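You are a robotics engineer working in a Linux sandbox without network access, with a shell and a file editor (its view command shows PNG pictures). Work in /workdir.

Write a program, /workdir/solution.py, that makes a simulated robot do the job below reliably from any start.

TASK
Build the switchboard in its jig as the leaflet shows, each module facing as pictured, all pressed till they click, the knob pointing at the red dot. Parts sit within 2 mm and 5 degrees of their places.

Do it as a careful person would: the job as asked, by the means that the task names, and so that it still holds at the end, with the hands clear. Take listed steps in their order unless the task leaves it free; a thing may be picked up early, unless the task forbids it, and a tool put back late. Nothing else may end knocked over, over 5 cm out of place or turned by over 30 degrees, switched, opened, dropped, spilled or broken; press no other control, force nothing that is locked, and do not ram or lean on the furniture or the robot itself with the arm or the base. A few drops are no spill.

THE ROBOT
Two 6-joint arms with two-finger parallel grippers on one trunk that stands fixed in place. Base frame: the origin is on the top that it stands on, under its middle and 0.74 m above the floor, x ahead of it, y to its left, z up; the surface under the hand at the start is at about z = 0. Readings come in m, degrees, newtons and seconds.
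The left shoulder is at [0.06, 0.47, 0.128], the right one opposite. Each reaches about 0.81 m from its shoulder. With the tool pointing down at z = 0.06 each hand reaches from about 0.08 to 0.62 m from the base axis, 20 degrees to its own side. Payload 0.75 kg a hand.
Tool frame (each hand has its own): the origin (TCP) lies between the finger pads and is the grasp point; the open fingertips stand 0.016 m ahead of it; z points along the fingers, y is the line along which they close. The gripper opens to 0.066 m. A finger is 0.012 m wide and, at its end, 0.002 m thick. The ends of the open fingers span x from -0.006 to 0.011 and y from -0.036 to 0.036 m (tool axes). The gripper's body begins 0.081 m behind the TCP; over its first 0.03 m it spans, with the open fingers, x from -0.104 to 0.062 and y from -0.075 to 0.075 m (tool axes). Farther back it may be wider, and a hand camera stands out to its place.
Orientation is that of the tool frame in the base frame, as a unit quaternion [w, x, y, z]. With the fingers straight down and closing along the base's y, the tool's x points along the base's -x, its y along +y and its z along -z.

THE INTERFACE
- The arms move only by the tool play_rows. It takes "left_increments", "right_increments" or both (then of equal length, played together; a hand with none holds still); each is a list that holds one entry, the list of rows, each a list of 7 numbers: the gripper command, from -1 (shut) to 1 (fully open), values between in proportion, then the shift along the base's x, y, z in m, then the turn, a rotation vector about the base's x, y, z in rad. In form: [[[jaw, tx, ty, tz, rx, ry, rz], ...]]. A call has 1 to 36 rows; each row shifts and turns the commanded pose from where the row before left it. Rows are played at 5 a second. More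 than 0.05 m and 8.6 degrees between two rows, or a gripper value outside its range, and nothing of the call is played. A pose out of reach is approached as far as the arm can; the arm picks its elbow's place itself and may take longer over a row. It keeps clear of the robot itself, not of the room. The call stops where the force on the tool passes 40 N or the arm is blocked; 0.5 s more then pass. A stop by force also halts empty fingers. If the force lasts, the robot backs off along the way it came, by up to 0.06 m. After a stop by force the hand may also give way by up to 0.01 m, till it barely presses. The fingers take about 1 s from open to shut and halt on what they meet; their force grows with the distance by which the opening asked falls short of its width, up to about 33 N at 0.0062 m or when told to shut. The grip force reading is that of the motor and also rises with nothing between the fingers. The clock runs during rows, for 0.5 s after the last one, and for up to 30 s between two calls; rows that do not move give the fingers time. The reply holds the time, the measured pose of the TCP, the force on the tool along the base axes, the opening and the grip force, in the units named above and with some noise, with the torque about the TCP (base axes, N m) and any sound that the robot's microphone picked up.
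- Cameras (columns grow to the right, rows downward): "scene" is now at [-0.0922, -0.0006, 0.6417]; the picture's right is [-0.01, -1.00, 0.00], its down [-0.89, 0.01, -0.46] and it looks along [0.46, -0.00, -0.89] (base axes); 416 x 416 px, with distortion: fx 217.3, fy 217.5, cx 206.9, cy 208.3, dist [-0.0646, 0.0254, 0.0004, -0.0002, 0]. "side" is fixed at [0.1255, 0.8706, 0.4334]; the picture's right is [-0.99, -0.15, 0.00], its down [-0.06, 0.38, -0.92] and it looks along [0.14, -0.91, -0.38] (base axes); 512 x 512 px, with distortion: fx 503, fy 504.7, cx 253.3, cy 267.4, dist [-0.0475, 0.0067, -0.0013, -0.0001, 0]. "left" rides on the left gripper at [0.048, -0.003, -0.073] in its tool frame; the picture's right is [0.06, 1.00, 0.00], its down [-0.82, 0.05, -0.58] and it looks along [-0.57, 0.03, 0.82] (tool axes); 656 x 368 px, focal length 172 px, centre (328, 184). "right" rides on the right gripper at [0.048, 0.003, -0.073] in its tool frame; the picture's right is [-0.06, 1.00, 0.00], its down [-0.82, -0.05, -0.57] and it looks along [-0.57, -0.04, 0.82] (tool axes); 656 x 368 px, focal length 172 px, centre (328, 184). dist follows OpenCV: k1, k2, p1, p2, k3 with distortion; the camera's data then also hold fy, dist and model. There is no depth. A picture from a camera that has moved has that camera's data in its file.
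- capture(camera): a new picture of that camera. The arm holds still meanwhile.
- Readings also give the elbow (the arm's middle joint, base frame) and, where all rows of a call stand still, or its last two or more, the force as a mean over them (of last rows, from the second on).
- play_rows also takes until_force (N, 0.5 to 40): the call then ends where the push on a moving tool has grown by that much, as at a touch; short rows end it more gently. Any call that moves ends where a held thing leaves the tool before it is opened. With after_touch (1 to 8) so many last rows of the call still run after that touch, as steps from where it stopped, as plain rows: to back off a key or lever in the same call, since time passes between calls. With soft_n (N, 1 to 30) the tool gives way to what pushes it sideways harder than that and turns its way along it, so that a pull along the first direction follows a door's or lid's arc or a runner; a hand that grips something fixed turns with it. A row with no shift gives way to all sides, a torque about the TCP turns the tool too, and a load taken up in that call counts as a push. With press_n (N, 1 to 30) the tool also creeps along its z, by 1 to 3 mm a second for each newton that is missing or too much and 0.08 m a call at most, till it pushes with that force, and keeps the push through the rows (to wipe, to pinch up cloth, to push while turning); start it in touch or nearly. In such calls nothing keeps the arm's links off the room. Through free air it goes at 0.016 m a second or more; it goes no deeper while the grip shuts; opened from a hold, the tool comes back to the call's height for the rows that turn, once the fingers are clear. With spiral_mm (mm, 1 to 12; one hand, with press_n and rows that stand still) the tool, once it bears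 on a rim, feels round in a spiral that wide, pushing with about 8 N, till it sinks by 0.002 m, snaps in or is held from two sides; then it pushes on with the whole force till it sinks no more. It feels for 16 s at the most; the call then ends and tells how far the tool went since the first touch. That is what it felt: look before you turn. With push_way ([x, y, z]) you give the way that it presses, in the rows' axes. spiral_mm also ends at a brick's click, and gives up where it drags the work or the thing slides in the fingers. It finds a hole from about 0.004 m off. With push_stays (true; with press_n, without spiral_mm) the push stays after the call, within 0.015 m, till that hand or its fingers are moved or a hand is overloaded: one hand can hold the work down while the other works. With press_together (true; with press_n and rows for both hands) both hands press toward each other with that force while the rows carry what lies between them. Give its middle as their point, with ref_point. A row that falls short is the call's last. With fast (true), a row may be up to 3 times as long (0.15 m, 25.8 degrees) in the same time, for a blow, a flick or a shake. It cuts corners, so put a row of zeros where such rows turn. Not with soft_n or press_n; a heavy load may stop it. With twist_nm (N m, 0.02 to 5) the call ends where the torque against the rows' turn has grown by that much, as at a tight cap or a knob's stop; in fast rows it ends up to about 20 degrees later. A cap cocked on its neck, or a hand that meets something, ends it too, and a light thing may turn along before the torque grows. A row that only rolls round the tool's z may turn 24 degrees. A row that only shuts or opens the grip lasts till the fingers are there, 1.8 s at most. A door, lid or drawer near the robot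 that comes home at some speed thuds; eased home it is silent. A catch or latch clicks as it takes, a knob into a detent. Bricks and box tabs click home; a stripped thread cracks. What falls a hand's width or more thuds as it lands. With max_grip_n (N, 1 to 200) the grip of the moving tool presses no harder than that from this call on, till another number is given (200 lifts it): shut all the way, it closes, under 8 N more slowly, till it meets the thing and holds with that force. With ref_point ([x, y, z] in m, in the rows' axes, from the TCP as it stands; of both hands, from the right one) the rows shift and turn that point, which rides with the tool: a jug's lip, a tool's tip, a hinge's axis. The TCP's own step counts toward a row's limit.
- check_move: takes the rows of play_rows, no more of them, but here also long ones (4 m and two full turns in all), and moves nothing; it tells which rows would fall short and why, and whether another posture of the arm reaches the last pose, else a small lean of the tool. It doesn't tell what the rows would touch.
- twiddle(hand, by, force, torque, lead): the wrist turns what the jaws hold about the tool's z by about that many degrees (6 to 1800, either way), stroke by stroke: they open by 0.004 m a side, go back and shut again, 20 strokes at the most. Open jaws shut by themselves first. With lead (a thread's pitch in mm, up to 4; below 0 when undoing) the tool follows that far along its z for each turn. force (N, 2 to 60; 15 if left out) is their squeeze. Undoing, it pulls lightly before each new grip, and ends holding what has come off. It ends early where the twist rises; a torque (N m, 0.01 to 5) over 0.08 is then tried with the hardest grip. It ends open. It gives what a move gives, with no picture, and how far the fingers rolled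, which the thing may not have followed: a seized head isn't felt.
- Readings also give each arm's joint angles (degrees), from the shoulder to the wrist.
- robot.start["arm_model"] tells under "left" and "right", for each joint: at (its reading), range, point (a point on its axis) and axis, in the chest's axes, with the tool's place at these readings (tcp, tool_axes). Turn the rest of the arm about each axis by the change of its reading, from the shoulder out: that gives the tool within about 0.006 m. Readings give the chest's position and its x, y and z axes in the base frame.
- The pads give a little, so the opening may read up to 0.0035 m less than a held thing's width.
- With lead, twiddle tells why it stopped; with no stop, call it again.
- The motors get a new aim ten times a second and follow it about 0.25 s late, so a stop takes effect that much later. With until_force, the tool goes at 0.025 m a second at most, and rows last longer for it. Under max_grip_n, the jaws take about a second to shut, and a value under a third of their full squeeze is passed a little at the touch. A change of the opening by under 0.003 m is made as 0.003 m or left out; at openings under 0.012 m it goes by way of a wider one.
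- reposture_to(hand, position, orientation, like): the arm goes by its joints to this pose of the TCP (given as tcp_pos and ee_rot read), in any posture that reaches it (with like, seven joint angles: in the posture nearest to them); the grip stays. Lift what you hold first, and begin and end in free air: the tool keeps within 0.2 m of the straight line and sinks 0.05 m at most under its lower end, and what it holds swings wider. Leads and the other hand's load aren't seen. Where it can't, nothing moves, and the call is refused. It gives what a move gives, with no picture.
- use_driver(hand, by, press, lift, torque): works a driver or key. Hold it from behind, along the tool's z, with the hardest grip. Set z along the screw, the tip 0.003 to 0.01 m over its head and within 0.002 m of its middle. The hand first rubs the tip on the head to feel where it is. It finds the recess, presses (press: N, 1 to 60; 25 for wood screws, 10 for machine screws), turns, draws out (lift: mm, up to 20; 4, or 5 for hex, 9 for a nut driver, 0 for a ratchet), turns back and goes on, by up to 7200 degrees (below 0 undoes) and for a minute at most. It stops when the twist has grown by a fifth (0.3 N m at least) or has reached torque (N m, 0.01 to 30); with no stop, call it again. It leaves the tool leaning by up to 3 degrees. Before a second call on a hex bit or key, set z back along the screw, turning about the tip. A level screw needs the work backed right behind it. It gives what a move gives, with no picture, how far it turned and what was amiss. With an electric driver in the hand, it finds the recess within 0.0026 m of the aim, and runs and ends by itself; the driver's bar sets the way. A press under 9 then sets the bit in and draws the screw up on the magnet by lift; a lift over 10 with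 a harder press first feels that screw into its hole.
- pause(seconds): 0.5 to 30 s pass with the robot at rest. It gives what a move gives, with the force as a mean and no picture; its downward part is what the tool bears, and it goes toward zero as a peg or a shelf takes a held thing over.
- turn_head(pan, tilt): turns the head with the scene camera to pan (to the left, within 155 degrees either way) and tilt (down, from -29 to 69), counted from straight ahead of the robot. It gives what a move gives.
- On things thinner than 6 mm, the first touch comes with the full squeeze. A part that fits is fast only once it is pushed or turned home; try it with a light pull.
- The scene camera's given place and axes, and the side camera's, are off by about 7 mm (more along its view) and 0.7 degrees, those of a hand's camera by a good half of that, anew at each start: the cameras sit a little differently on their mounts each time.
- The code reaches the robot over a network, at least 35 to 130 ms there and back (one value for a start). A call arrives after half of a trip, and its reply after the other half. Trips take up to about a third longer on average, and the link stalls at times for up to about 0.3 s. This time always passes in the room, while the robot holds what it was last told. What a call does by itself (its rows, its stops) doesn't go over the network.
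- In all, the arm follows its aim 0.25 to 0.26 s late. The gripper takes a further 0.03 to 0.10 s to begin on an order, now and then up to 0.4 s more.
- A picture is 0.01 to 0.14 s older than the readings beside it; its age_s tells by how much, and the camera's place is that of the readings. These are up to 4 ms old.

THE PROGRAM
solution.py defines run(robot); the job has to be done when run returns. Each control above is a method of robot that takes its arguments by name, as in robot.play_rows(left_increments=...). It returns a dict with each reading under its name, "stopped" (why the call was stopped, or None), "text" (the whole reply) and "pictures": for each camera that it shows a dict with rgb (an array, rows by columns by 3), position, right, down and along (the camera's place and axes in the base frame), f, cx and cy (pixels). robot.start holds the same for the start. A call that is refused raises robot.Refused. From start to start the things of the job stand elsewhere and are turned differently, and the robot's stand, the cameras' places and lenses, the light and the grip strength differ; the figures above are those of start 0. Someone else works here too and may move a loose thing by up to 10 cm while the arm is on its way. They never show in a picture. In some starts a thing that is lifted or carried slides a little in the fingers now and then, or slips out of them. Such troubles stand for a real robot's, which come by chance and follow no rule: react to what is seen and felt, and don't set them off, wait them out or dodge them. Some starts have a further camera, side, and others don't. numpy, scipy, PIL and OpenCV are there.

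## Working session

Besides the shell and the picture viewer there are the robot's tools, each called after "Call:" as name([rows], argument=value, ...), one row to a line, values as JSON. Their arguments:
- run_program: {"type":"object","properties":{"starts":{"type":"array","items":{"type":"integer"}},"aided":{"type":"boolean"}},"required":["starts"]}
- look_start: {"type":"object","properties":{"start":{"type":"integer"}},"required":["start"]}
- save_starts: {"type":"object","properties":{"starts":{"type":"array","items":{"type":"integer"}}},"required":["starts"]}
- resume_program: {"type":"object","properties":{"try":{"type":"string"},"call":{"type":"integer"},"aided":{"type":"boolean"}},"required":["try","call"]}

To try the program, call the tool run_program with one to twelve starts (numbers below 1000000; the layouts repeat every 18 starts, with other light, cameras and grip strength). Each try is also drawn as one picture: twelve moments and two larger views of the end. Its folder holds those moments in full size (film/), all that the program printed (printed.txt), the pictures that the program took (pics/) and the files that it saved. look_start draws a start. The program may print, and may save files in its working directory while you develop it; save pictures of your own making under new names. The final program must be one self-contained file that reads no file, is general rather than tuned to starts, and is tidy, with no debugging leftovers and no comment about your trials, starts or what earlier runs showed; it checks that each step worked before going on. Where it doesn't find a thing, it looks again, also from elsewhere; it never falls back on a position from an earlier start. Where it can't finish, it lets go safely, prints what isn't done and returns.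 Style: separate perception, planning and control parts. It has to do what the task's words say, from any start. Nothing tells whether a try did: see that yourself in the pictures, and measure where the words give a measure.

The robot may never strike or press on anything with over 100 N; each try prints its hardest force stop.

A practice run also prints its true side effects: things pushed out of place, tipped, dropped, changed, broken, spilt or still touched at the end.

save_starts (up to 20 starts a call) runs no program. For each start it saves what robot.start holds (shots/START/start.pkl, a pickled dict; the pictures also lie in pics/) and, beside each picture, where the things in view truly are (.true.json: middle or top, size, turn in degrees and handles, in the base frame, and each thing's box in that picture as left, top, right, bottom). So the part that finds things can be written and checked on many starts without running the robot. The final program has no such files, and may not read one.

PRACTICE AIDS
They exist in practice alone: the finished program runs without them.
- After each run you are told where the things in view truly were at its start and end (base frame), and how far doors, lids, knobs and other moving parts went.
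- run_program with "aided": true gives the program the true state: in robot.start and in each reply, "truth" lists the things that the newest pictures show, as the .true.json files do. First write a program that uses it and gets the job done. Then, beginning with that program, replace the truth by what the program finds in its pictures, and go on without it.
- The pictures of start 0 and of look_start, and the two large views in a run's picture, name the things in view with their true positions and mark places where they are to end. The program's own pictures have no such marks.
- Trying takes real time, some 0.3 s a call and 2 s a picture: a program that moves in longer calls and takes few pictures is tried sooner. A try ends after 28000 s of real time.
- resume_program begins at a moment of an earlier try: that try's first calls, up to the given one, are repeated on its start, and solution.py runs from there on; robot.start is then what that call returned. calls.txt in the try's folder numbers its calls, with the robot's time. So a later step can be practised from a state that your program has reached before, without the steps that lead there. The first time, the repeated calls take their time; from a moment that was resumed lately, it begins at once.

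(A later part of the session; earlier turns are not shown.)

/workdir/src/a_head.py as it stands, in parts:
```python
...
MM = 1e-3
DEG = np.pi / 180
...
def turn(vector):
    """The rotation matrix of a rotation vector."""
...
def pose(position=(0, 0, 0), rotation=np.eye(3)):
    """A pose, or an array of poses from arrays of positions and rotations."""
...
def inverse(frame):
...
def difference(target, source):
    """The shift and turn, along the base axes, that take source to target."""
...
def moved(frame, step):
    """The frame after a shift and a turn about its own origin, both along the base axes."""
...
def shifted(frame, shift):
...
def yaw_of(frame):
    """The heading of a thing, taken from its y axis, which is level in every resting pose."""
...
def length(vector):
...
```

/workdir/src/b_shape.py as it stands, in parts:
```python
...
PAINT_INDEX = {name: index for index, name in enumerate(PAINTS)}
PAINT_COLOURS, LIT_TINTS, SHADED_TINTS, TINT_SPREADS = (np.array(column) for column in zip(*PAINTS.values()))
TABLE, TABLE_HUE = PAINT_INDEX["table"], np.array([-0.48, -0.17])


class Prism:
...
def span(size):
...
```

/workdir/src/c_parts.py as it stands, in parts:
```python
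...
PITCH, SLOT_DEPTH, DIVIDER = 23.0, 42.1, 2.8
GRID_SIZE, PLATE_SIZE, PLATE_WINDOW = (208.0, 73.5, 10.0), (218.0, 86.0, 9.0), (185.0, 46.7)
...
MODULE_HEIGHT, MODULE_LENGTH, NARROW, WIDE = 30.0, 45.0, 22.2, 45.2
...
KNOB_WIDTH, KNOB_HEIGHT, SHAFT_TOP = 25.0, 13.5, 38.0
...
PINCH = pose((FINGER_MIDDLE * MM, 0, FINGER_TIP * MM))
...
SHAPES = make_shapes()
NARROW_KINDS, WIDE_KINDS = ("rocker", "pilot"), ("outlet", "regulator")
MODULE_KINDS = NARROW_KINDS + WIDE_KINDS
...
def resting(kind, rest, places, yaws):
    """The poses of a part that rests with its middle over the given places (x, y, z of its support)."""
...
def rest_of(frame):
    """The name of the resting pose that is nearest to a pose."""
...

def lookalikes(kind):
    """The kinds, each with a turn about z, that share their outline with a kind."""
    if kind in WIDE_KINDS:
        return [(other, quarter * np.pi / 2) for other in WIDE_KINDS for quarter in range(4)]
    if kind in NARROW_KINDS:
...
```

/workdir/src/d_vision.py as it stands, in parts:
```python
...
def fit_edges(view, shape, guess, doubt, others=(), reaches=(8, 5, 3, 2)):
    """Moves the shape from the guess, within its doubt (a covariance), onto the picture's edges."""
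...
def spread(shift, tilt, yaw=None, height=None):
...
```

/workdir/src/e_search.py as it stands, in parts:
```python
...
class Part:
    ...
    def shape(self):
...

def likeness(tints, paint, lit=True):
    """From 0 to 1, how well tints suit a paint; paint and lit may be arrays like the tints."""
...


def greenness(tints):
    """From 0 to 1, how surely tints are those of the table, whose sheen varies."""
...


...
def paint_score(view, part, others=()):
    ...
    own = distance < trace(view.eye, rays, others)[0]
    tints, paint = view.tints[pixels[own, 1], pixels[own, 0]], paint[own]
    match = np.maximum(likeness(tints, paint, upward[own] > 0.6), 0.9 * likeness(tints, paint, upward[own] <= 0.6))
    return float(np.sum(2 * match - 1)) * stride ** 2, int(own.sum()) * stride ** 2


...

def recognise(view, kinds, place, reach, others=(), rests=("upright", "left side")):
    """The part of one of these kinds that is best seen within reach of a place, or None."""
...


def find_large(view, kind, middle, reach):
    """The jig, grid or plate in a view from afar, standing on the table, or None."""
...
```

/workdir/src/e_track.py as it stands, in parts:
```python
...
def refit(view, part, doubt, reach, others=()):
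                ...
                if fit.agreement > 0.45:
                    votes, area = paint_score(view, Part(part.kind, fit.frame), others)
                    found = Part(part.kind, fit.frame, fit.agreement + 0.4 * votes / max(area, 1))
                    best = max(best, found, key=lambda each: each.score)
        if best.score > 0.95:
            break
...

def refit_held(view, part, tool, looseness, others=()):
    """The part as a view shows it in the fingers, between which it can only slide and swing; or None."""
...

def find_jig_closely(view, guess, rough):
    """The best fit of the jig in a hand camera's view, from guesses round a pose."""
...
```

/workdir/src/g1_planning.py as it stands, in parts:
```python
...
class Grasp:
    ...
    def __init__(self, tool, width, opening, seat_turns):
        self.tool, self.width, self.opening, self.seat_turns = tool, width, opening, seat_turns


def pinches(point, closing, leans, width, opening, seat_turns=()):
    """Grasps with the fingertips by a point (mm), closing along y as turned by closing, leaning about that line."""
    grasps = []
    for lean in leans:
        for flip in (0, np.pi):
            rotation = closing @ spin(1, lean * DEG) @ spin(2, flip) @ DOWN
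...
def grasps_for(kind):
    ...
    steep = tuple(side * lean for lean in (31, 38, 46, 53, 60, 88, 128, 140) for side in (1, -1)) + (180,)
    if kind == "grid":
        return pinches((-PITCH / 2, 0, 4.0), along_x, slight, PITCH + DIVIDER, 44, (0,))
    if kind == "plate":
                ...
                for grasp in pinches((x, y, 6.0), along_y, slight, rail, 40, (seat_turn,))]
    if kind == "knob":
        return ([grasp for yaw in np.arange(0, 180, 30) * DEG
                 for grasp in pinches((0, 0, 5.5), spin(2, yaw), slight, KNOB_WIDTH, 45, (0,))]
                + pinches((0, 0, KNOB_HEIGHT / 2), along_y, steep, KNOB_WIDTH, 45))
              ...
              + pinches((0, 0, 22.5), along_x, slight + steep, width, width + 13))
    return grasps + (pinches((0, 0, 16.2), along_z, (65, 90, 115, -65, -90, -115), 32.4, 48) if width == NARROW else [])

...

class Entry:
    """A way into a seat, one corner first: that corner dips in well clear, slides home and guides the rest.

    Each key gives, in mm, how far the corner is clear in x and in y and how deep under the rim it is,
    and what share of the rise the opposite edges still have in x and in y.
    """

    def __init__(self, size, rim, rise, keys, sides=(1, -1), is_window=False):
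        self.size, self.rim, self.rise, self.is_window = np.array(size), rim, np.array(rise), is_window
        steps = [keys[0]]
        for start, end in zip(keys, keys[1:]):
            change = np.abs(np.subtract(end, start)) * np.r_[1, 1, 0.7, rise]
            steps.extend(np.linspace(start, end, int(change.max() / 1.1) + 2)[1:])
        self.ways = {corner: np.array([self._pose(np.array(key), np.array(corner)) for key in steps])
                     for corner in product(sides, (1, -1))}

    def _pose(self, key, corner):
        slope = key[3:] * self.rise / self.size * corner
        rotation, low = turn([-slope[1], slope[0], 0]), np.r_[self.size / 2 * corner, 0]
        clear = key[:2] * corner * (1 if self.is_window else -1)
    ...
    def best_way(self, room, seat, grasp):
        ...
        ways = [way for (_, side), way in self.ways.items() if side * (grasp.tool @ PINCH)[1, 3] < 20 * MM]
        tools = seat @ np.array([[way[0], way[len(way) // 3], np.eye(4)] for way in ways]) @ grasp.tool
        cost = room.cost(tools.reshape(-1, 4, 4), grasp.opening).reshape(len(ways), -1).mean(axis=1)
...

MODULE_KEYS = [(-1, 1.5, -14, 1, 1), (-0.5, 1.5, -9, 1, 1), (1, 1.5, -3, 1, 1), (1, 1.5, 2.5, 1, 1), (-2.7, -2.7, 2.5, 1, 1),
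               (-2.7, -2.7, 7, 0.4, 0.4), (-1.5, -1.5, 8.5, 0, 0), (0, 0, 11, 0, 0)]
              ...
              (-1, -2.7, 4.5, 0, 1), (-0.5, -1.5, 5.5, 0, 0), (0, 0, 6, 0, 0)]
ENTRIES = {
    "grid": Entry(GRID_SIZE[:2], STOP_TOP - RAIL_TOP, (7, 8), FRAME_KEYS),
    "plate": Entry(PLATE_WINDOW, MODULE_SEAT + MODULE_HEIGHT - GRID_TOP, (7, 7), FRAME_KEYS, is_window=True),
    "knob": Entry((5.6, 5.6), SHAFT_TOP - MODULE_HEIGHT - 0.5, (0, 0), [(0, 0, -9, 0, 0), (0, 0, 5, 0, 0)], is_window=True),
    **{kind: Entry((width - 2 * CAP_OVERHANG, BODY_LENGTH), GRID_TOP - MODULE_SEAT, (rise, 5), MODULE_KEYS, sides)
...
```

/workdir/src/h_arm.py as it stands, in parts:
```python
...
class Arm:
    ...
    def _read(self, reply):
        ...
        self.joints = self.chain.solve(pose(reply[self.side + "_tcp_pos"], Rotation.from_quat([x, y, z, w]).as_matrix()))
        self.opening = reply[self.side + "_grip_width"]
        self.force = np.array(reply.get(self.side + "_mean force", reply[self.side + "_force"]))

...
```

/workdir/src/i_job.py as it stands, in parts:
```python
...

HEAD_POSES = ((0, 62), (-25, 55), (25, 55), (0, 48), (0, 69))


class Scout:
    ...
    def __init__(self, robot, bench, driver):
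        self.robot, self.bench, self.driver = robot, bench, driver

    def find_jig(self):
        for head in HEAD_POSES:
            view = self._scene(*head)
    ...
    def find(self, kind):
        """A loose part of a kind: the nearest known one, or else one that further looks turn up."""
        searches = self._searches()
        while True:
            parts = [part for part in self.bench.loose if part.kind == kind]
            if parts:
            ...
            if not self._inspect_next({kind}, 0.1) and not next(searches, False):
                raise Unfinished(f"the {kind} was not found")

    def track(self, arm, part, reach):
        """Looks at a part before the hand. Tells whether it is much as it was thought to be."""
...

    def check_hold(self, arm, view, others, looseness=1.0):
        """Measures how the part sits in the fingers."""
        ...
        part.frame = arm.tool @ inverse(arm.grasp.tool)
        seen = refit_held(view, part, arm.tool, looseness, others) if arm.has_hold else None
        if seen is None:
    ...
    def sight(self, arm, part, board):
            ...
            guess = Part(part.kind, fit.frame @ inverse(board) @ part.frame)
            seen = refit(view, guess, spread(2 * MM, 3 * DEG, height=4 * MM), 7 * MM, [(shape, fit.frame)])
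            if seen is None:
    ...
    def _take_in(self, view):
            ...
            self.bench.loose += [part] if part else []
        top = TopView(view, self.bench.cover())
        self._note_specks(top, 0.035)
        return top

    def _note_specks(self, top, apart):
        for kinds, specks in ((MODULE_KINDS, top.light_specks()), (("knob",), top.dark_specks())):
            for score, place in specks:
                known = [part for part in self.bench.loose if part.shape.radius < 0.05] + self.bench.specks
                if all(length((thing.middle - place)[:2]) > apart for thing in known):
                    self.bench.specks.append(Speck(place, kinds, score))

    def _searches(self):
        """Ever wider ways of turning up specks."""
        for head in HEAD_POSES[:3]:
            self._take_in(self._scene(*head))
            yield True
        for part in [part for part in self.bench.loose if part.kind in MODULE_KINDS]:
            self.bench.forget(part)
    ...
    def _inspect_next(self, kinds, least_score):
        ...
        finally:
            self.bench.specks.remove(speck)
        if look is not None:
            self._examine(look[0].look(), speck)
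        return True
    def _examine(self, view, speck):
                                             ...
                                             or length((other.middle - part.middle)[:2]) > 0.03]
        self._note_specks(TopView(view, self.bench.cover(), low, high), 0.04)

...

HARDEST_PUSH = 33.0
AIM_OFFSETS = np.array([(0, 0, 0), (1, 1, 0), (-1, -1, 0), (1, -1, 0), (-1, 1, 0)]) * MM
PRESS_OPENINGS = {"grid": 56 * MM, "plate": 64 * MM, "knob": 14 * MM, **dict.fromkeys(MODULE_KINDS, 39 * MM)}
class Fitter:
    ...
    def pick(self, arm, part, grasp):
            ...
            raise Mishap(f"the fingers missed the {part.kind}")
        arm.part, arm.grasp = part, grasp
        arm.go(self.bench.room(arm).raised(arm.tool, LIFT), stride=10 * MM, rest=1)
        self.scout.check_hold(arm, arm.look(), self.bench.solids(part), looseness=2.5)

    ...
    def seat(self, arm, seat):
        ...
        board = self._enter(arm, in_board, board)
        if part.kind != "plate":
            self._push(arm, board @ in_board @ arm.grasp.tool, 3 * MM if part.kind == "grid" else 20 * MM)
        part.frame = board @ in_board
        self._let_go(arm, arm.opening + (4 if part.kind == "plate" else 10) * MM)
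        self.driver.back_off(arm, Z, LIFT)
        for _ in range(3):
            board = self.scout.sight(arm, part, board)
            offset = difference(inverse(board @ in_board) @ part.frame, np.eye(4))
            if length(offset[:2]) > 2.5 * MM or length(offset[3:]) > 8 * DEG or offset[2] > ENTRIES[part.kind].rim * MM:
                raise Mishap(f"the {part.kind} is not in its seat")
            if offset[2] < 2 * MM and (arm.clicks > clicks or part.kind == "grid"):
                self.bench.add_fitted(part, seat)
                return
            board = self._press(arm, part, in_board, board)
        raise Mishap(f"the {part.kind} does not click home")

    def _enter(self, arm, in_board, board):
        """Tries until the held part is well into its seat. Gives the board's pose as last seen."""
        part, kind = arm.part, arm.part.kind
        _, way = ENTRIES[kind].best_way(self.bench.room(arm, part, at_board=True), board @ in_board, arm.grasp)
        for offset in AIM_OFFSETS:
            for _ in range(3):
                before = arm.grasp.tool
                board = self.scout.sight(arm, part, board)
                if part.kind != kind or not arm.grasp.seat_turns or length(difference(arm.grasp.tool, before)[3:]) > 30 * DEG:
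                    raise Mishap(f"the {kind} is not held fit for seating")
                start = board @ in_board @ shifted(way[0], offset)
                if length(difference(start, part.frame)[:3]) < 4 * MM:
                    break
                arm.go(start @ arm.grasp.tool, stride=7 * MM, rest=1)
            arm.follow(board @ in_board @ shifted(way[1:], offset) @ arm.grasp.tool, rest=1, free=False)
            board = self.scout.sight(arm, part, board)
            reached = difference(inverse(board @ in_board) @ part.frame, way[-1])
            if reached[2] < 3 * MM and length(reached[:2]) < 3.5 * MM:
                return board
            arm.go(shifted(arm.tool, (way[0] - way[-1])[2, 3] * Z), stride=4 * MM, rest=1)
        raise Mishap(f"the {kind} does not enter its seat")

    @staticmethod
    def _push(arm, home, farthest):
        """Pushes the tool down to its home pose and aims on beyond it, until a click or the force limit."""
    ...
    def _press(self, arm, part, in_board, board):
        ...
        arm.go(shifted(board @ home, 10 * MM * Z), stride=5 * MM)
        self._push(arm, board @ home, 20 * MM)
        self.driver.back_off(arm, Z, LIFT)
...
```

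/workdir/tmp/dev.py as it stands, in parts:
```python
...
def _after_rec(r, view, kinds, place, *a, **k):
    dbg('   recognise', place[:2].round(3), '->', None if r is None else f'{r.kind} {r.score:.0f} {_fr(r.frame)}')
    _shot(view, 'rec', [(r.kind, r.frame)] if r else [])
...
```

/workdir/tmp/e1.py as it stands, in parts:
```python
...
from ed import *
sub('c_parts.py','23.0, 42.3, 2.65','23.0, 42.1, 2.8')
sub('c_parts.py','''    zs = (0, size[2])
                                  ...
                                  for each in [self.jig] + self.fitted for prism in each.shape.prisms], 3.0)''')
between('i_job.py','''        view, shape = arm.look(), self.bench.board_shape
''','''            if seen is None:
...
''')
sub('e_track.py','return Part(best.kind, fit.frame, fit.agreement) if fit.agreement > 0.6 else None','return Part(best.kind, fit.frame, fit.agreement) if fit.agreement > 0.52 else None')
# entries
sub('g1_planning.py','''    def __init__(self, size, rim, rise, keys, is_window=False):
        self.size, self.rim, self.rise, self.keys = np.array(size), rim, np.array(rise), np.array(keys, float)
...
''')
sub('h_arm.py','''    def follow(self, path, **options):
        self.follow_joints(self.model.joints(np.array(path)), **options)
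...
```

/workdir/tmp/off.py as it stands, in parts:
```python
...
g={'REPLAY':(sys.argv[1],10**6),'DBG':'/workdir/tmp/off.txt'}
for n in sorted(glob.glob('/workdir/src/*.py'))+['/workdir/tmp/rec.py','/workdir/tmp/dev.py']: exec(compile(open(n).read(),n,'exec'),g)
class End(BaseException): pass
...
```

```bash
cd /workdir && cat > tmp/k1.py <<'E'
from dv import *
for run in ('020_start3','018_start1','021_start3','017_start14'):
  L=[e for e in load(run) if e[0]!='note']; st=unpack(L[0][2])
  class F: start=st
  for side in ('left','right'):
    a=Arm(F,side); cmd=a.chain.forward(a.aim); E=[];T=[];G=[]
    for e in L[1:]:
        if e[0]=='play_rows' and side+'_increments' in e[1] and not isinstance(e[2],str):
            r=e[2]
            if r['stopped'] or 'out of reach' in r['text']: break
            for row in e[1][side+'_increments'][0]: cmd=moved(cmd,np.array(row[1:]))
            a._read(r); q=a.joints; aim=a.chain.solve(cmd)
            if q[2]<40*DEG: continue
            J=np.array([difference(a.chain.forward(q+1e-4*d),a.chain.forward(q))/1e-4 for d in np.eye(6)])
            T.append(J@np.r_[r[side+'_force'],r[side+'_wrist_torque']]); E.append(aim-q); G.append(a.chain.loads(q))
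    if len(E)<12: continue
    E,T,G=map(np.array,(E,T,G)); out=[]
    for j in range(6):
        A=np.c_[-T[:,j],G[:,j],np.ones(len(E))]; c,*_=np.linalg.lstsq(A,np.degrees(E[:,j]),rcond=None); out.append(f'{c[0]:.3f}°/Nm sag{c[1]:.2f} rms{np.std(A@c-np.degrees(E[:,j])):.2f}/{np.std(np.degrees(E[:,j])):.2f}')
    print(run,side,len(E),' | '.join(out))
E
cd tmp && python3 k1.py
```

```text
020_start3 left 81 0.267°/Nm sag0.00 rms0.17/0.20 | 0.258°/Nm sag-1.57 rms0.92/1.12 | 0.211°/Nm sag-2.22 rms0.34/0.54 | 0.432°/Nm sag0.05 rms0.20/0.22 | -0.034°/Nm sag0.94 rms0.39/0.42 | 3.349°/Nm sag0.00 rms0.31/0.33
020_start3 right 195 0.133°/Nm sag0.00 rms0.23/0.23 | 0.225°/Nm sag-0.89 rms0.80/0.92 | 0.294°/Nm sag-0.47 rms0.41/0.65 | 0.279°/Nm sag-0.25 rms0.36/0.36 | -0.076°/Nm sag-0.38 rms0.44/0.45 | 1.072°/Nm sag0.00 rms0.41/0.41
018_start1 left 121 0.147°/Nm sag0.00 rms0.22/0.23 | 0.273°/Nm sag-1.67 rms1.04/1.17 | 0.270°/Nm sag0.14 rms0.30/0.54 | -0.210°/Nm sag0.67 rms0.33/0.35 | -0.095°/Nm sag-0.68 rms0.41/0.46 | 3.528°/Nm sag0.00 rms0.41/0.42
018_start1 right 47 0.030°/Nm sag0.00 rms0.23/0.23 | 0.476°/Nm sag1.37 rms0.76/1.04 | 0.291°/Nm sag0.08 rms0.32/0.56 | 0.111°/Nm sag-0.23 rms0.34/0.35 | -0.054°/Nm sag-0.81 rms0.31/0.36 | 2.862°/Nm sag0.00 rms0.47/0.48
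021_start3 left 44 0.381°/Nm sag0.00 rms0.28/0.31 | 0.067°/Nm sag0.18 rms0.62/0.63 | 0.282°/Nm sag-3.42 rms0.56/0.81 | -0.090°/Nm sag0.19 rms0.23/0.23 | 0.032°/Nm sag1.34 rms0.56/0.59 | 3.443°/Nm sag0.00 rms0.30/0.31
021_start3 right 71 0.199°/Nm sag0.00 rms0.25/0.25 | 0.100°/Nm sag0.47 rms0.81/0.82 | 0.290°/Nm sag-3.14 rms0.30/0.63 | -0.299°/Nm sag-0.71 rms0.36/0.36 | -0.039°/Nm sag0.19 rms0.37/0.38 | 4.910°/Nm sag0.00 rms0.39/0.41Traceback (most recent call last):
  File "/workdir/tmp/k1.py", line 3, in <module>
    L=[e for e in load(run) if e[0]!='note']; st=unpack(L[0][2])
                  ~~~~^^^^^
  File "/workdir/tmp/dv.py", line 12, in load
    def load(run): return pickle.load(open(f'/workdir/runs/{run}/log.pkl','rb'))
                                      ~~~~^^^^^^^^^^^^^^^^^^^^^^^^^^^^^^^^^^^^^
FileNotFoundError: [Errno 2] No such file or directory: '/workdir/runs/017_start14/log.pkl'
```

```bash
cd /workdir && cat > tmp/k2.py <<'E'
from dv import *
run,side,lo,hi=sys.argv[1],sys.argv[2],int(sys.argv[3]),int(sys.argv[4])
L=[e for e in load(run) if e[0]!='note']; st=unpack(L[0][2])
class F: start=st
a=Arm(F,side); cmd=a.chain.forward(a.aim)
for n,e in enumerate(L):
    if e[0]=='play_rows' and side+'_increments' in e[1] and not isinstance(e[2],str):
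        r=e[2]
        for row in e[1][side+'_increments'][0]: cmd=moved(cmd,np.array(row[1:]))
        a._read(r); q=a.joints; aim=a.chain.solve(cmd)
        if lo<=n<=hi:
            J=np.array([difference(a.chain.forward(q+1e-4*d),a.chain.forward(q))/1e-4 for d in np.eye(6)])
            print(n,'e',np.degrees(aim-q-a.SAG*a.chain.loads(q)),'tau',J@np.r_[r[side+'_force'],r[side+'_wrist_torque']],'F',r[side+'_force'],np.array(r[side+'_tcp_pos'])*1000,r.get('heard') or '')
print(J[:,:3].T)
E
cd tmp && python3 k2.py 020_start3 left 241 254; python3 k2.py 018_start3 right 100 125 | head -0; grep -n "pushed" ../runs/01[89]*/dbg.txt | cut -c1-150
```

```text
241 e [-0.06  0.94  0.18 -0.13 -0.02 -0.16] tau [-0.41  0.03  1.09 -0.11  1.05  0.01] F [-3.3, 4.3, 0.2] [338.2 -14.5  97.3] 
243 e [-0.06 -1.39  0.92 -0.58 -0.26  0.62] tau [-0.31  0.22 -1.95 -0.18 -1.48 -0.  ] F [3.8, -7.7, -1.2] [335.   -5.8  69.1] 
245 e [ 0.22  1.28 -0.04  0.2   0.66  0.76] tau [-0.69 -0.78  0.07 -0.38  0.29 -0.11] F [-2.4, 1.3, 1.5] [334.2  -5.4  67.2] 
246 e [ 0.28  1.11  0.43  0.21  0.34  0.23] tau [-0.86 -1.32 -0.93 -0.45 -0.16 -0.06] F [-1.1, -1.3, 2.4] [334.8  -5.7  64. ] 
247 e [ 0.29  1.15  0.62  0.19  0.13  0.28] tau [-0.88 -2.2  -2.13 -0.53 -0.69 -0.08] F [0.2, -3.7, 3.8] [334.9  -5.9  63.2] 
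248 e [ 0.36  1.32  0.53 -0.01  0.43  0.51] tau [-0.4  -6.8  -4.43 -0.52 -0.75 -0.03] F [-0.1, -1.3, 12.5] [334.8  -5.9  61.7] 
249 e [ 0.31  1.47  0.51  0.11  0.13  0.45] tau [-0.6  -3.36 -1.37 -0.38  0.27 -0.03] F [-2.3, 1.8, 6.6] [334.9  -5.9  61.9] 
250 e [ 0.3   1.6   0.8   0.07 -0.16  0.51] tau [-0.74 -4.29 -2.17 -0.48 -0.06 -0.04] F [-2.2, 1.0, 8.0] [335.   -5.9  61.8] 
251 e [ 0.35  1.76  0.97 -0.13 -0.31  0.69] tau [-0.78 -6.11 -3.52 -0.53 -0.3  -0.01] F [-1.6, 0.0, 11.5] [335.1  -6.   61.7] 
252 e [ 0.29  1.96  0.97 -0.01 -0.27  0.5 ] tau [-0.56 -7.9  -4.53 -0.55 -0.38 -0.01] F [-1.4, 0.5, 14.9] [335.6  -6.2  61.7] 
253 e [ 0.26  2.11  0.98  0.1  -0.3   0.44] tau [-0.36 -9.55 -5.41 -0.61 -0.49 -0.05] F [-1.5, 1.2, 17.9] [335.6  -6.4  61.2] snap
254 e [ 0.15  0.88  0.8   0.02 -0.3   0.02] tau [-0.27 -5.14 -3.48 -0.32 -0.59 -0.04] F [0.3, -1.6, 9.6] [335.7  -6.5  61.3] 
[[ 0.48 -0.04 -0.16  0.13 -0.12  0.  ]
 [ 0.28  0.06  0.24  0.09  0.15  0.  ]
 [ 0.   -0.55 -0.34 -0.03 -0.06  0.  ]]
../runs/018_start1/dbg.txt:44:#61 110s   pushed [-0.6  0.  -0.3  0.1  0.  -0. ] [-1.8  2.2  5.3] clicks 0
../runs/018_start1/dbg.txt:76:#108 182s   pushed [ 0.1 -0.7  0.2 -0.2  0.   0.3] [-3.9  6.7 18.2] clicks 1
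../runs/018_start1/dbg.txt:165:#216 352s   pushed [-0.6 -0.9 -0.2 -0.3 -0.2  0.1] [-2.6  4.3 12.8] clicks 2
../runs/018_start3/dbg.txt:54:#84 142s   pushed [-0.1  0.  -0.5 -0.   0.1 -0. ] [-2.6 -3.7  1.8] clicks 0Exception ignored on flushing sys.stdout:
BrokenPipeError: [Errno 32] Broken pipe
```

```bash
cd /workdir && cat > tmp/e2.py <<'E'
import sys; sys.path.insert(0,'/workdir/tmp')
from ed import *
# ---- recognition
sub('e_search.py','''    tints, paint = view.tints[pixels[own, 1], pixels[own, 0]], paint[own]
    match = np.maximum(likeness(tints, paint, upward[own] > 0.6), 0.9 * likeness(tints, paint, upward[own] <= 0.6))
''','''    if not own.any():
        return 0.0, 0
    tints, paint, lit = view.tints[pixels[own, 1], pixels[own, 0]], paint[own], upward[own] > 0.6
    cast = np.median(tints - expected_tints(paint, lit), axis=0)
    tints = tints - np.clip(cast, -0.5 * MOST_COLOUR_CAST, MOST_COLOUR_CAST)
    match = np.maximum(likeness(tints, paint, lit), 0.9 * likeness(tints, paint, ~lit))
''')
between('e_search.py','def likeness(','def greenness','''def expected_tints(paint, lit):
    return np.where(np.asarray(lit)[..., None], LIT_TINTS[paint], SHADED_TINTS[paint])


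def likeness(tints, paint, lit):
    """From 0 to 1, how well tints suit a paint; paint and lit may be arrays like the tints."""
    return 1 / (1 + (np.sum(((tints - expected_tints(paint, lit)) / TINT_SPREADS[paint]) ** 2, axis=-1) / 5) ** 2)


''')
sub('b_shape.py','TABLE, TABLE_HUE = PAINT_INDEX["table"], np.array([-0.48, -0.17])\n','TABLE, TABLE_HUE = PAINT_INDEX["table"], np.array([-0.48, -0.17])\nMOST_COLOUR_CAST = np.array([0.16, 0.08, 0.6])\n')
between('e_search.py','def recognise(','def find_large','''def judged(view, kind, fit, others):
    """The part of a fit, scored by its edges and its paints."""
    votes, area = paint_score(view, Part(kind, fit.frame), others)
    return Part(kind, fit.frame, fit.agreement + 0.4 * votes / max(area, 1))


def rough_guesses(view, kinds, rests, place, reach):
    """The poses near a place in which parts of these kinds best match the paints in a view."""
    guesses = []
    for kind, rest in product(kinds, rests):
        big = SHAPES[kind].radius > 0.05
        level = rest in ("upright", "face down")
        yaws = np.arange(0, 181 if level and kind != "knob" else 360, 4 if big else 15) * DEG
        cell = (4 if big else 1.2 if kind == "knob" else 2.5) * MM
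        guesses += sweep(view, kind, resting(kind, rest, place, yaws), reach, cell)[:1 if len(kinds) > 1 else 3]
    return sorted(guesses, key=lambda part: -part.score)[:6]


def recognise(view, kinds, place, reach, others=()):
    """The part of one of these kinds that is best seen resting within reach of a place, or None."""
    best = Part(None, None, 0.8)
    usual = ("upright", "left side") if kinds[0] in MODULE_KINDS else ("upright",)
    fallen = ("near end", "face down") if kinds[0] in MODULE_KINDS else ("face down",) * (kinds[0] == "knob")
    for rests in (usual, fallen):
        for guess in rough_guesses(view, kinds, rests, place, reach):
            part = guess
            for reaches in ((6, 4, 3), (4, 3, 2)):
                part = read_marks(view, part, others)[0]
                fit = fit_edges(view, part.shape, part.frame, spread(4 * MM, 1 * DEG, 10 * DEG, 2 * MM), others, reaches)
                part.frame = fit.frame
            if fit.count > 20 and abs(part.middle[2] - guess.middle[2]) < 9 * MM:
                best = max(best, judged(view, part.kind, fit, others), key=lambda each: each.score)
        if best.score > 1.05:
            break
    return best if best.kind else None


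''')
sub('c_parts.py','''def lookalikes(kind):
    """The kinds, each with a turn about z, that share their outline with a kind."""
    if kind in WIDE_KINDS:
        return [(other, quarter * np.pi / 2) for other in WIDE_KINDS for quarter in range(4)]''','''def lookalikes(kind):
    """The kinds, each with a turn about z, that share their outline with a kind."""
    if kind in WIDE_KINDS:
        return [(other, quarter * np.pi / 2) for other in WIDE_KINDS for quarter in range(4)]''')
sub('e_track.py','''                    votes, area = paint_score(view, Part(part.kind, fit.frame), others)
                    found = Part(part.kind, fit.frame, fit.agreement + 0.4 * votes / max(area, 1))
                    best = max(best, found, key=lambda each: each.score)
''','''                    best = max(best, judged(view, part.kind, fit, others), key=lambda each: each.score)
''')
between('e_track.py','def refit_held(','def find_jig_closely','''def refit_held(view, part, tool, others=()):
    """The part as a view shows it in the fingers, between which it can only slide and swing; or None.

    Its distance is hard to see there, so that is kept unless the part has plainly slipped.
    """
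    pinch = tool @ PINCH
    rotation, lever = pinch[:3, :3], np.cross(part.frame[:3, 3] - pinch[:3, 3], np.eye(3))
    effect = np.block([[rotation, lever @ rotation], [np.zeros((3, 3)), rotation]])
    snug, loose = (effect @ np.diag(np.square(np.r_[shifts * MM, turns * DEG])) @ effect.T
                   for shifts, turns in np.array([[(0.8, 0.5, 0.1), (0.7, 1.2, 0.7)], [(3, 1.5, 3), (2, 4.5, 2)]]))
    best = fit_edges(view, part.shape, part.frame, snug, others, (5, 3, 2))
    if best.agreement < 0.7 or length(difference(best.frame, part.frame)[:3]) > 1.5 * MM:
        in_pinch, handicap = inverse(pinch) @ part.frame, 0.04
        for x, z, swing in sorted(product((0, -4, 4, -8, 8), (0, -4, 4, 8, 12), (0, -10, 10, -20, 20)), key=length):
            guess = pinch @ pose((x * MM, 0, z * MM), turn(Y * swing * DEG)) @ in_pinch
            fit = fit_edges(view, part.shape, guess, loose, others, (7, 4, 2))
            if fit.agreement > best.agreement + handicap:
                best, handicap = fit, 0.02
            if best.agreement > 0.78:
                break
    return Part(part.kind, best.frame, best.agreement) if best.agreement > 0.52 else None


''')
# ---- grasps
sub('g1_planning.py','''        self.tool, self.width, self.opening, self.seat_turns = tool, width, opening, seat_turns
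''','''        self.tool, self.width, self.opening, self.seat_turns = tool, width, opening, seat_turns

    def as_taken(self, tool):
        """This grasp when made with the tool at another pose: the fingers square and centre the part."""
        pinch = self.tool @ PINCH
        slip = difference(inverse(pinch) @ tool @ PINCH, np.eye(4)) * (1, 0, 1, 0, 1, 0)
        return Grasp(pinch @ moved(np.eye(4), slip) @ inverse(PINCH), self.width, self.opening, self.seat_turns)
''')
between('g1_planning.py','''    if kind == "grid":
        return pinches''','''    if kind == "knob":''','''    slanted = (0, 20, -20, 35, -35, 50, -50)
    if kind == "grid":
        end, rail = (GRID_SIZE[0] - 8 * PITCH + DIVIDER) / 2, (GRID_SIZE[1] - SLOT_DEPTH) / 2
        return (pinches((-PITCH / 2, 0, 4.5), along_x, slight + slanted[3:], PITCH + DIVIDER, 44, (0,))
                + [grasp for x in span(GRID_SIZE[0] - end) for grasp in pinches((x, 0, 4.5), along_x, slanted, end, 30)]
                + [grasp for y in span(GRID_SIZE[1] - rail) for grasp in pinches((PITCH, y, 4.5), along_y, slanted, rail, 36)])
    if kind == "plate":
        end, rail = np.subtract(PLATE_SIZE[:2], PLATE_WINDOW) / 2
        return ([grasp for x, seat_turn in ((8, 0), (-8, np.pi)) for y in span(PLATE_SIZE[1] - rail)
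                 for grasp in pinches((x, y, 6.0), along_y, slight + slanted[3:], rail, 40, (seat_turn,))]
                + [grasp for x in span(PLATE_SIZE[0] - end) for grasp in pinches((x, 0, 4.5), along_x, slanted, end, 36)])
''')
sub('g1_planning.py','pinches((0, 0, 5.5), spin(2, yaw), slight, KNOB_WIDTH, 45, (0,))]','pinches((0, 0, 5.5), spin(2, yaw), slight + slanted[3:], KNOB_WIDTH, 45, (0,))]')
sub('g1_planning.py','''    return grasps + (pinches((0, 0, 16.2), along_z, (65, 90, 115, -65, -90, -115), 32.4, 48) if width == NARROW else [])''',
'''    endways = [side * 90 + lean for side in (1, -1) for lean in slanted]
    return grasps + (pinches((0, 0, 16.2), along_z, endways, 32.4, 48) if width == NARROW else [])''')
# ---- entries
between('g1_planning.py','class Entry:','''    def _pose(''','''class Entry:
    """A way into a seat, one corner first: that corner dips in well clear, slides home and guides the rest.

    Each key gives, in mm, how far the corner is clear in x and in y and how deep under the rim it is,
    and what share of the rise the opposite edges still have in x and in y. The first keys lie in free air.
    """

    FREE_KEYS = 4

    def __init__(self, size, rim, rise, keys, sides=(1, -1), is_window=False):
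        self.size, self.rim, self.rise, self.is_window = np.array(size), rim, np.array(rise), is_window
        steps = list(keys[:self.FREE_KEYS])
        for key in keys[self.FREE_KEYS:]:
            change = np.abs(np.subtract(key, steps[-1])) * np.r_[1, 1, 0.7, rise]
            steps.extend(np.linspace(steps[-1], key, int(change.max() / 1.3) + 2)[1:])
        self.ways = {corner: np.array([self._pose(np.array(key), np.array(corner)) for key in steps])
                     for corner in product(sides, (1, -1))}

''')
sub('g1_planning.py','way[len(way) // 3], np.eye(4)]','way[len(way) // 3 + 1], np.eye(4)]')
between('g1_planning.py','MODULE_KEYS = ','ENTRIES = ','''# Where a module slides, its tilt changes too, so that the wrist makes that move and not the stiff shoulder.
MODULE_KEYS = [(-1, 3.5, -29, 0.9, 1), (-1, 3.5, -18, 0.9, 1), (-1, 3.5, -11, 0.9, 1), (-1, 3.5, -5.5, 0.9, 1),
               (3.3, 3.5, -2.5, 1, 1), (3.3, 3.5, 2.8, 1, 1), (-3, -3, 3.3, 0.82, 0.75),
               (-3, -3, 7.5, 0.35, 0.35), (-1.5, -1.5, 9.5, 0, 0), (0, 0, 12, 0, 0)]
FRAME_KEYS = [(2, 2.5, -24, 1, 1), (2, 2.5, -14, 1, 1), (2, 2.5, -8, 1, 1), (2, 2.5, -3, 1, 1),
              (2, 2.5, 4, 1, 1), (-2.7, 2.5, 4, 0.4, 1), (-2.7, 2.5, 4.5, 0, 1),
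              (-1, -2.7, 4.5, 0, 0.8), (-0.5, -1.5, 5.5, 0, 0), (0, 0, 6, 0, 0)]
KNOB_KEYS = [(0, 0, depth, 0, 0) for depth in (-22, -13, -7, -3, 5)]
''')
sub('g1_planning.py','(0, 0), [(0, 0, -9, 0, 0), (0, 0, 5, 0, 0)], is_window=True)','(0, 0), KNOB_KEYS, is_window=True)')
# ---- control
sub('h_arm.py','''        self.opening = reply[self.side + "_grip_width"]
''','''        self.opening, self.clock = reply[self.side + "_grip_width"], reply["clock"]
''')
sub('i_job.py','''HEAD_POSES = ((0, 62), (-25, 55), (25, 55), (0, 48), (0, 69))
''','''HEAD_POSES = ((0, 62), (-25, 55), (25, 55), (0, 48), (0, 69))
TIME_ALLOWED = 2400.0
''')
sub('i_job.py','''        self.robot, self.bench, self.driver = robot, bench, driver

''','''        self.robot, self.bench, self.driver = robot, bench, driver
        self.examined = []

''')
sub('i_job.py','''        searches = self._searches()
        while True:
''','''        searches, self.examined = self._searches(), []
        while max(arm.clock for arm in self.bench.arms) < TIME_ALLOWED:
''')
sub('i_job.py','''                raise Unfinished(f"the {kind} was not found")
''','''                raise Unfinished(f"the {kind} was not found")
        raise Unfinished("the job has taken too long")
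''')
sub('i_job.py','others, looseness=1.0):','others):')
sub('i_job.py','arm.tool, looseness, others)','arm.tool, others)')
sub('i_job.py',', looseness=2.5)',')')
sub('i_job.py','spread(2 * MM, 3 * DEG, height=4 * MM), 7 * MM','spread(1 * MM, 1.5 * DEG, height=4 * MM), 7 * MM')
between('i_job.py','''        top = TopView(view, self.bench.cover())
        self._note_specks(top, 0.035)''','''    def _searches''','''        top = TopView(view, self.bench.cover())
        self.bench.specks, self.examined = [speck for speck in self.bench.specks if speck.score > 1], []
        self._note_specks(top)
        return top

    def _note_specks(self, top):
        """Adds the specks that are neither known parts, nor examined, nor noted more clearly already."""
        settled_places = self.examined + [part.middle for part in self.bench.loose if part.shape.radius < 0.05]
        for kinds, specks in ((MODULE_KINDS, top.light_specks()), (("knob",), top.dark_specks())):
            for score, place in specks:
                twins = [speck for speck in self.bench.specks if speck.kinds == kinds and length(speck.middle - place) < 0.035]
                if all(length((other - place)[:2]) > 0.028 for other in settled_places) and all(
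                        twin.score < score for twin in twins):
                    self.bench.specks = [speck for speck in self.bench.specks if speck not in twins]
                    self.bench.specks.append(Speck(place, kinds, min(score, 1.0)))

''')
sub('i_job.py','''            self.bench.specks.remove(speck)
''','''            self.bench.specks.remove(speck)
            self.examined.append(speck.middle)
''')
sub('i_job.py','self._note_specks(TopView(view, self.bench.cover(), low, high), 0.04)','self._note_specks(TopView(view, self.bench.cover(), low, high))')
sub('i_job.py','arm.part, arm.grasp = part, grasp\n','arm.part, arm.grasp = part, grasp.as_taken(inverse(part.frame) @ arm.tool)\n')
sub('i_job.py','AIM_OFFSETS = np.array([(0, 0, 0), (1, 1, 0), (-1, -1, 0), (1, -1, 0), (-1, 1, 0)]) * MM','AIM_OFFSETS = np.array([(0, 0, 0), (0, 0, -1.5), (1.3, 0, -1), (-1.3, 0, -1), (0, 0, 1)]) * MM')
sub('i_job.py','HARDEST_PUSH = 33.0','HARDEST_PUSH, FARTHEST_PUSH = 33.0, 32 * MM')
between('i_job.py','''        if part.kind != "plate":
            self._push''','''    @staticmethod
    def _push''','''        if part.kind != "plate":
            self._push(arm, board @ in_board @ arm.grasp.tool, 3 * MM if part.kind == "grid" else FARTHEST_PUSH)
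        part.frame = board @ in_board
        self._let_go(arm, arm.opening + (4 if part.kind == "plate" else 10) * MM)
        self.driver.back_off(arm, Z, LIFT)
        for _ in range(3):
            if arm.clicks > clicks:
                break
            board = self.scout.sight(arm, part, board)
            offset = difference(inverse(board @ in_board) @ part.frame, np.eye(4))
            if length(offset[:2]) > 4 * MM or length(offset[3:]) > 10 * DEG or offset[2] > ENTRIES[part.kind].rim * MM:
                raise Mishap(f"the {part.kind} is not in its seat")
            if part.kind == "grid" and offset[2] < 2 * MM:
                break
            board = self._press(arm, part, in_board, board)
        else:
            if arm.clicks == clicks:
                raise Mishap(f"the {part.kind} does not click home")
        self.bench.add_fitted(part, seat)

    def _enter(self, arm, in_board, board):
        """Tries until the held part is well into its seat. Gives the board's pose as last seen."""
        part, kind = arm.part, arm.part.kind
        board = self._sight_held(arm, board)
        _, way = ENTRIES[kind].best_way(self.bench.room(arm, part, at_board=True), board @ in_board, arm.grasp)
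        for offset in AIM_OFFSETS:
            aimed = in_board @ shifted(way, offset)
            for _ in range(3):
                arm.go(board @ aimed[0] @ arm.grasp.tool, stride=8 * MM)
                arm.go(board @ aimed[1] @ arm.grasp.tool, stride=4 * MM, rest=1)
                board = self._sight_held(arm, board)
                if length(difference(board @ aimed[1], part.frame)[:3]) < 4 * MM:
                    break
            for stage in aimed[2:Entry.FREE_KEYS]:
                arm.go(board @ stage @ arm.grasp.tool, stride=2.5 * MM)
            arm.follow(board @ aimed[Entry.FREE_KEYS:] @ arm.grasp.tool, rest=1, free=False)
            board = self._sight_held(arm, board)
            reached = difference(inverse(board @ in_board) @ part.frame, way[-1])
            if reached[2] < 4 * MM and length(reached[:2]) < 3.5 * MM:
                return board
            arm.go(shifted(arm.tool, (way[1] - way[-1])[2, 3] * Z), stride=4 * MM)
        raise Mishap(f"the {kind} does not enter its seat")

    def _sight_held(self, arm, board):
        """Looks at the held part and the board, and makes sure that the hold will still do."""
        kind, before = arm.part.kind, arm.grasp.tool
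        board = self.scout.sight(arm, arm.part, board)
        if not arm.grasp.seat_turns or length(difference(arm.grasp.tool, before)[3:]) > 30 * DEG:
            raise Mishap(f"the {kind} is not held fit for seating")
        return board

''')
sub('i_job.py','self._push(arm, board @ home, 20 * MM)','self._push(arm, board @ home, FARTHEST_PUSH)')
sub('/workdir/tmp/dev.py',"f'{r.kind} {r.score:.0f} {_fr(r.frame)}'","f'{r.kind} {r.score:.2f} {_fr(r.frame)}'")
E
python3 tmp/e2.py && cat >> tmp/dev.py <<'E'
def _after_follow(r, arm, path, **k):
    if _dbg.get('entering') and arm.part:
        b = _dbg['board']; p = inverse(b) @ arm.tool @ inverse(arm.grasp.tool); t = inverse(b) @ np.array(path)[-1] @ inverse(arm.grasp.tool)
        dbg('      step', len(path), 'to z', round(t[2, 3] * 1000, 1), 'err', mmdeg(difference(p, t))[:5], arm.force)
_wrap(Arm, 'follow', after=_after_follow)
_wrap(Fitter, '_enter', before=lambda s, arm, ib, b: _dbg.update(entering=True, board=b), after=lambda *a: _dbg.update(entering=False))
_wrap(Scout, 'sight', after=lambda r, *a: _dbg.update(board=r))
_wrap(Job, '_recover', before=lambda s: _dbg.update(entering=False))
E
cat > tmp/r2.py <<'E'
# recogniser over all logged examine views
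from b2 import *
import re,time
for run in sys.argv[1:]:
    S=shots_of(run); jig=[t[1] for s in S.values() for t in s[2] if t[0]=='jig'][-1]; last=None
    for l in open(f'/workdir/runs/{run}/dbg.txt'):
        m=re.match(r'#(\d+) \S+\s+recognise \[\s*(\S+)\s+(\S+?)\s*\] -> (.*)',l)
        if 'examine' in l: kinds=l.split()[3]
        if m and int(m[1])<130 and int(m[1]) in S:
            n=int(m[1]); v=view_of(run,S,n); t=time.time(); k=('knob',) if kinds=='knob' else MODULE_KINDS
            p=recognise(v,k,np.array([float(m[2]),float(m[3]),0]),.02,[(SHAPES['jig'],jig)])
            old=m[4].split(); print(run[-9:],n,old[0],' '.join(old[3:]),'=>',p and f'{p.kind} {p.score:.2f} {rest_of(p.frame)} y{np.degrees(yaw_of(p.frame)):.0f} z{p.middle[2]*1000:.0f}',f'{time.time()-t:.1f}s')
E
cd tmp && python3 r2.py 021_start3 020_start1 018_start3
```

```text
21_start3 33 knob upright y59 => knob 1.35 upright y59 z8 0.1s
21_start3 35 rocker right side y-89 => rocker 1.34 right side y-89 z10 0.5s
21_start3 37 outlet upright y-18 => outlet 1.39 upright y-18 z14 0.6s
21_start3 39 regulator upright y-63 => regulator 1.21 upright y-63 z18 0.8s
21_start3 41 None  => rocker 1.37 right side y93 z9 0.6s
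21_start3 43 pilot left side y-178 => pilot 1.21 left side y-178 z8 0.4s
21_start3 45 rocker right side y-56 => rocker 1.36 right side y-56 z10 0.6s
21_start3 98 outlet far end y-123 => rocker 1.20 right side y93 z9 0.5s
21_start3 105 None  => rocker 1.36 right side y-89 z10 0.6s
21_start3 107 outlet upright y-18 => outlet 1.39 upright y-18 z14 0.6s
21_start3 109 regulator upright y-63 => regulator 1.22 upright y-63 z18 0.7s
21_start3 111 rocker right side y93 => rocker 1.37 right side y93 z9 0.5s
21_start3 113 rocker right side y-56 => rocker 1.35 right side y-56 z11 0.6s
21_start3 115 rocker left side y91 => rocker 1.34 right side y-89 z11 0.6s
20_start1 31 rocker right side y-167 => rocker 1.36 right side y-167 z12 0.7s
20_start1 33 rocker right side y-36 => rocker 1.32 right side y-36 z11 0.5s
20_start1 33 None  => None 0.9s
20_start1 35 knob upright y56 => knob 1.29 upright y57 z9 0.1s
20_start1 37 outlet upright y-13 => outlet 1.38 upright y-13 z16 0.6s
20_start1 39 regulator upright y167 => regulator 1.27 upright y167 z21 0.7s
20_start1 41 rocker right side y-53 => rocker 1.29 right side y-53 z13 0.5s
20_start1 43 pilot left side y106 => pilot 1.32 left side y106 z10 0.5s
20_start1 51 grid upright y167 => None 1.0s
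20_start1 75 None  => None 1.3s
20_start1 84 None  => None 1.2s
20_start1 87 None  => None 1.9s
20_start1 90 None  => None 1.5s
20_start1 93 None  => None 1.9s
20_start1 96 None  => None 1.3s
20_start1 98 None  => None 1.4s
20_start1 101 None  => None 1.1s
20_start1 104 None  => None 1.0s
20_start1 106 None  => None 1.4s
20_start1 109 None  => None 1.3s
20_start1 109 None  => None 1.2s
20_start1 112 None  => None 1.6s
20_start1 115 None  => None 1.3s
20_start1 115 rocker right side y-54 => rocker 1.19 right side y-54 z12 0.6s
20_start1 118 None  => None 1.4s
20_start1 121 None  => None 1.0s
20_start1 124 None  => None 1.0s
20_start1 127 None  => None 1.3s
20_start1 129 None  => None 1.4s
18_start3 33 knob upright y59 => knob 1.35 upright y59 z8 0.1s
18_start3 35 rocker right side y-89 => rocker 1.32 right side y-89 z10 0.5s
18_start3 37 outlet upright y-18 => outlet 1.39 upright y-18 z14 0.7s
18_start3 41 None  => rocker 1.37 right side y93 z9 0.7s
18_start3 43 pilot left side y-178 => pilot 1.24 left side y-178 z9 0.5s
18_start3 45 rocker right side y-56 => rocker 1.35 right side y-56 z10 0.6s
```

```bash
cd /workdir; ls; wc -l src/*; cat b.sh; cat build.py; ls runs | tail -12
```

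```text
b.sh
build.py
d3
d5
d5_0
d5_4
d5_9
pics
runs
shots
solution.py
src
start0
tmp
x.sh
    87 src/a_head.py
   145 src/b_shape.py
   112 src/c_parts.py
   210 src/d_vision.py
   227 src/e_search.py
    63 src/e_track.py
   105 src/f_chain.py
   391 src/g1_planning.py
    75 src/g2_bench.py
   131 src/h_arm.py
   442 src/i_job.py
  1988 total
#!/bin/bash
# b.sh [run upto] : development build
cd /workdir
if [ -n "$1" ]; then echo "REPLAY=('$1',$2)" > tmp/replay.py; else echo "REPLAY=None" > tmp/replay.py; fi
python3 build.py tmp/rec.py tmp/replay.py tmp/dev.py && python3 -c "import ast;ast.parse(open('solution.py').read())"
import sys,glob
# build.py [extra files...]  -> solution.py
names=sorted(glob.glob('/workdir/src/*.py'))+sys.argv[1:]
open('/workdir/solution.py','w').write('\n\n'.join(open(n).read() for n in names))
014_start0
015_start2
016_start14
017_start14
018_start1
018_start3
019_start1
019_start3
020_start1
020_start3
021_start1
021_start3
```

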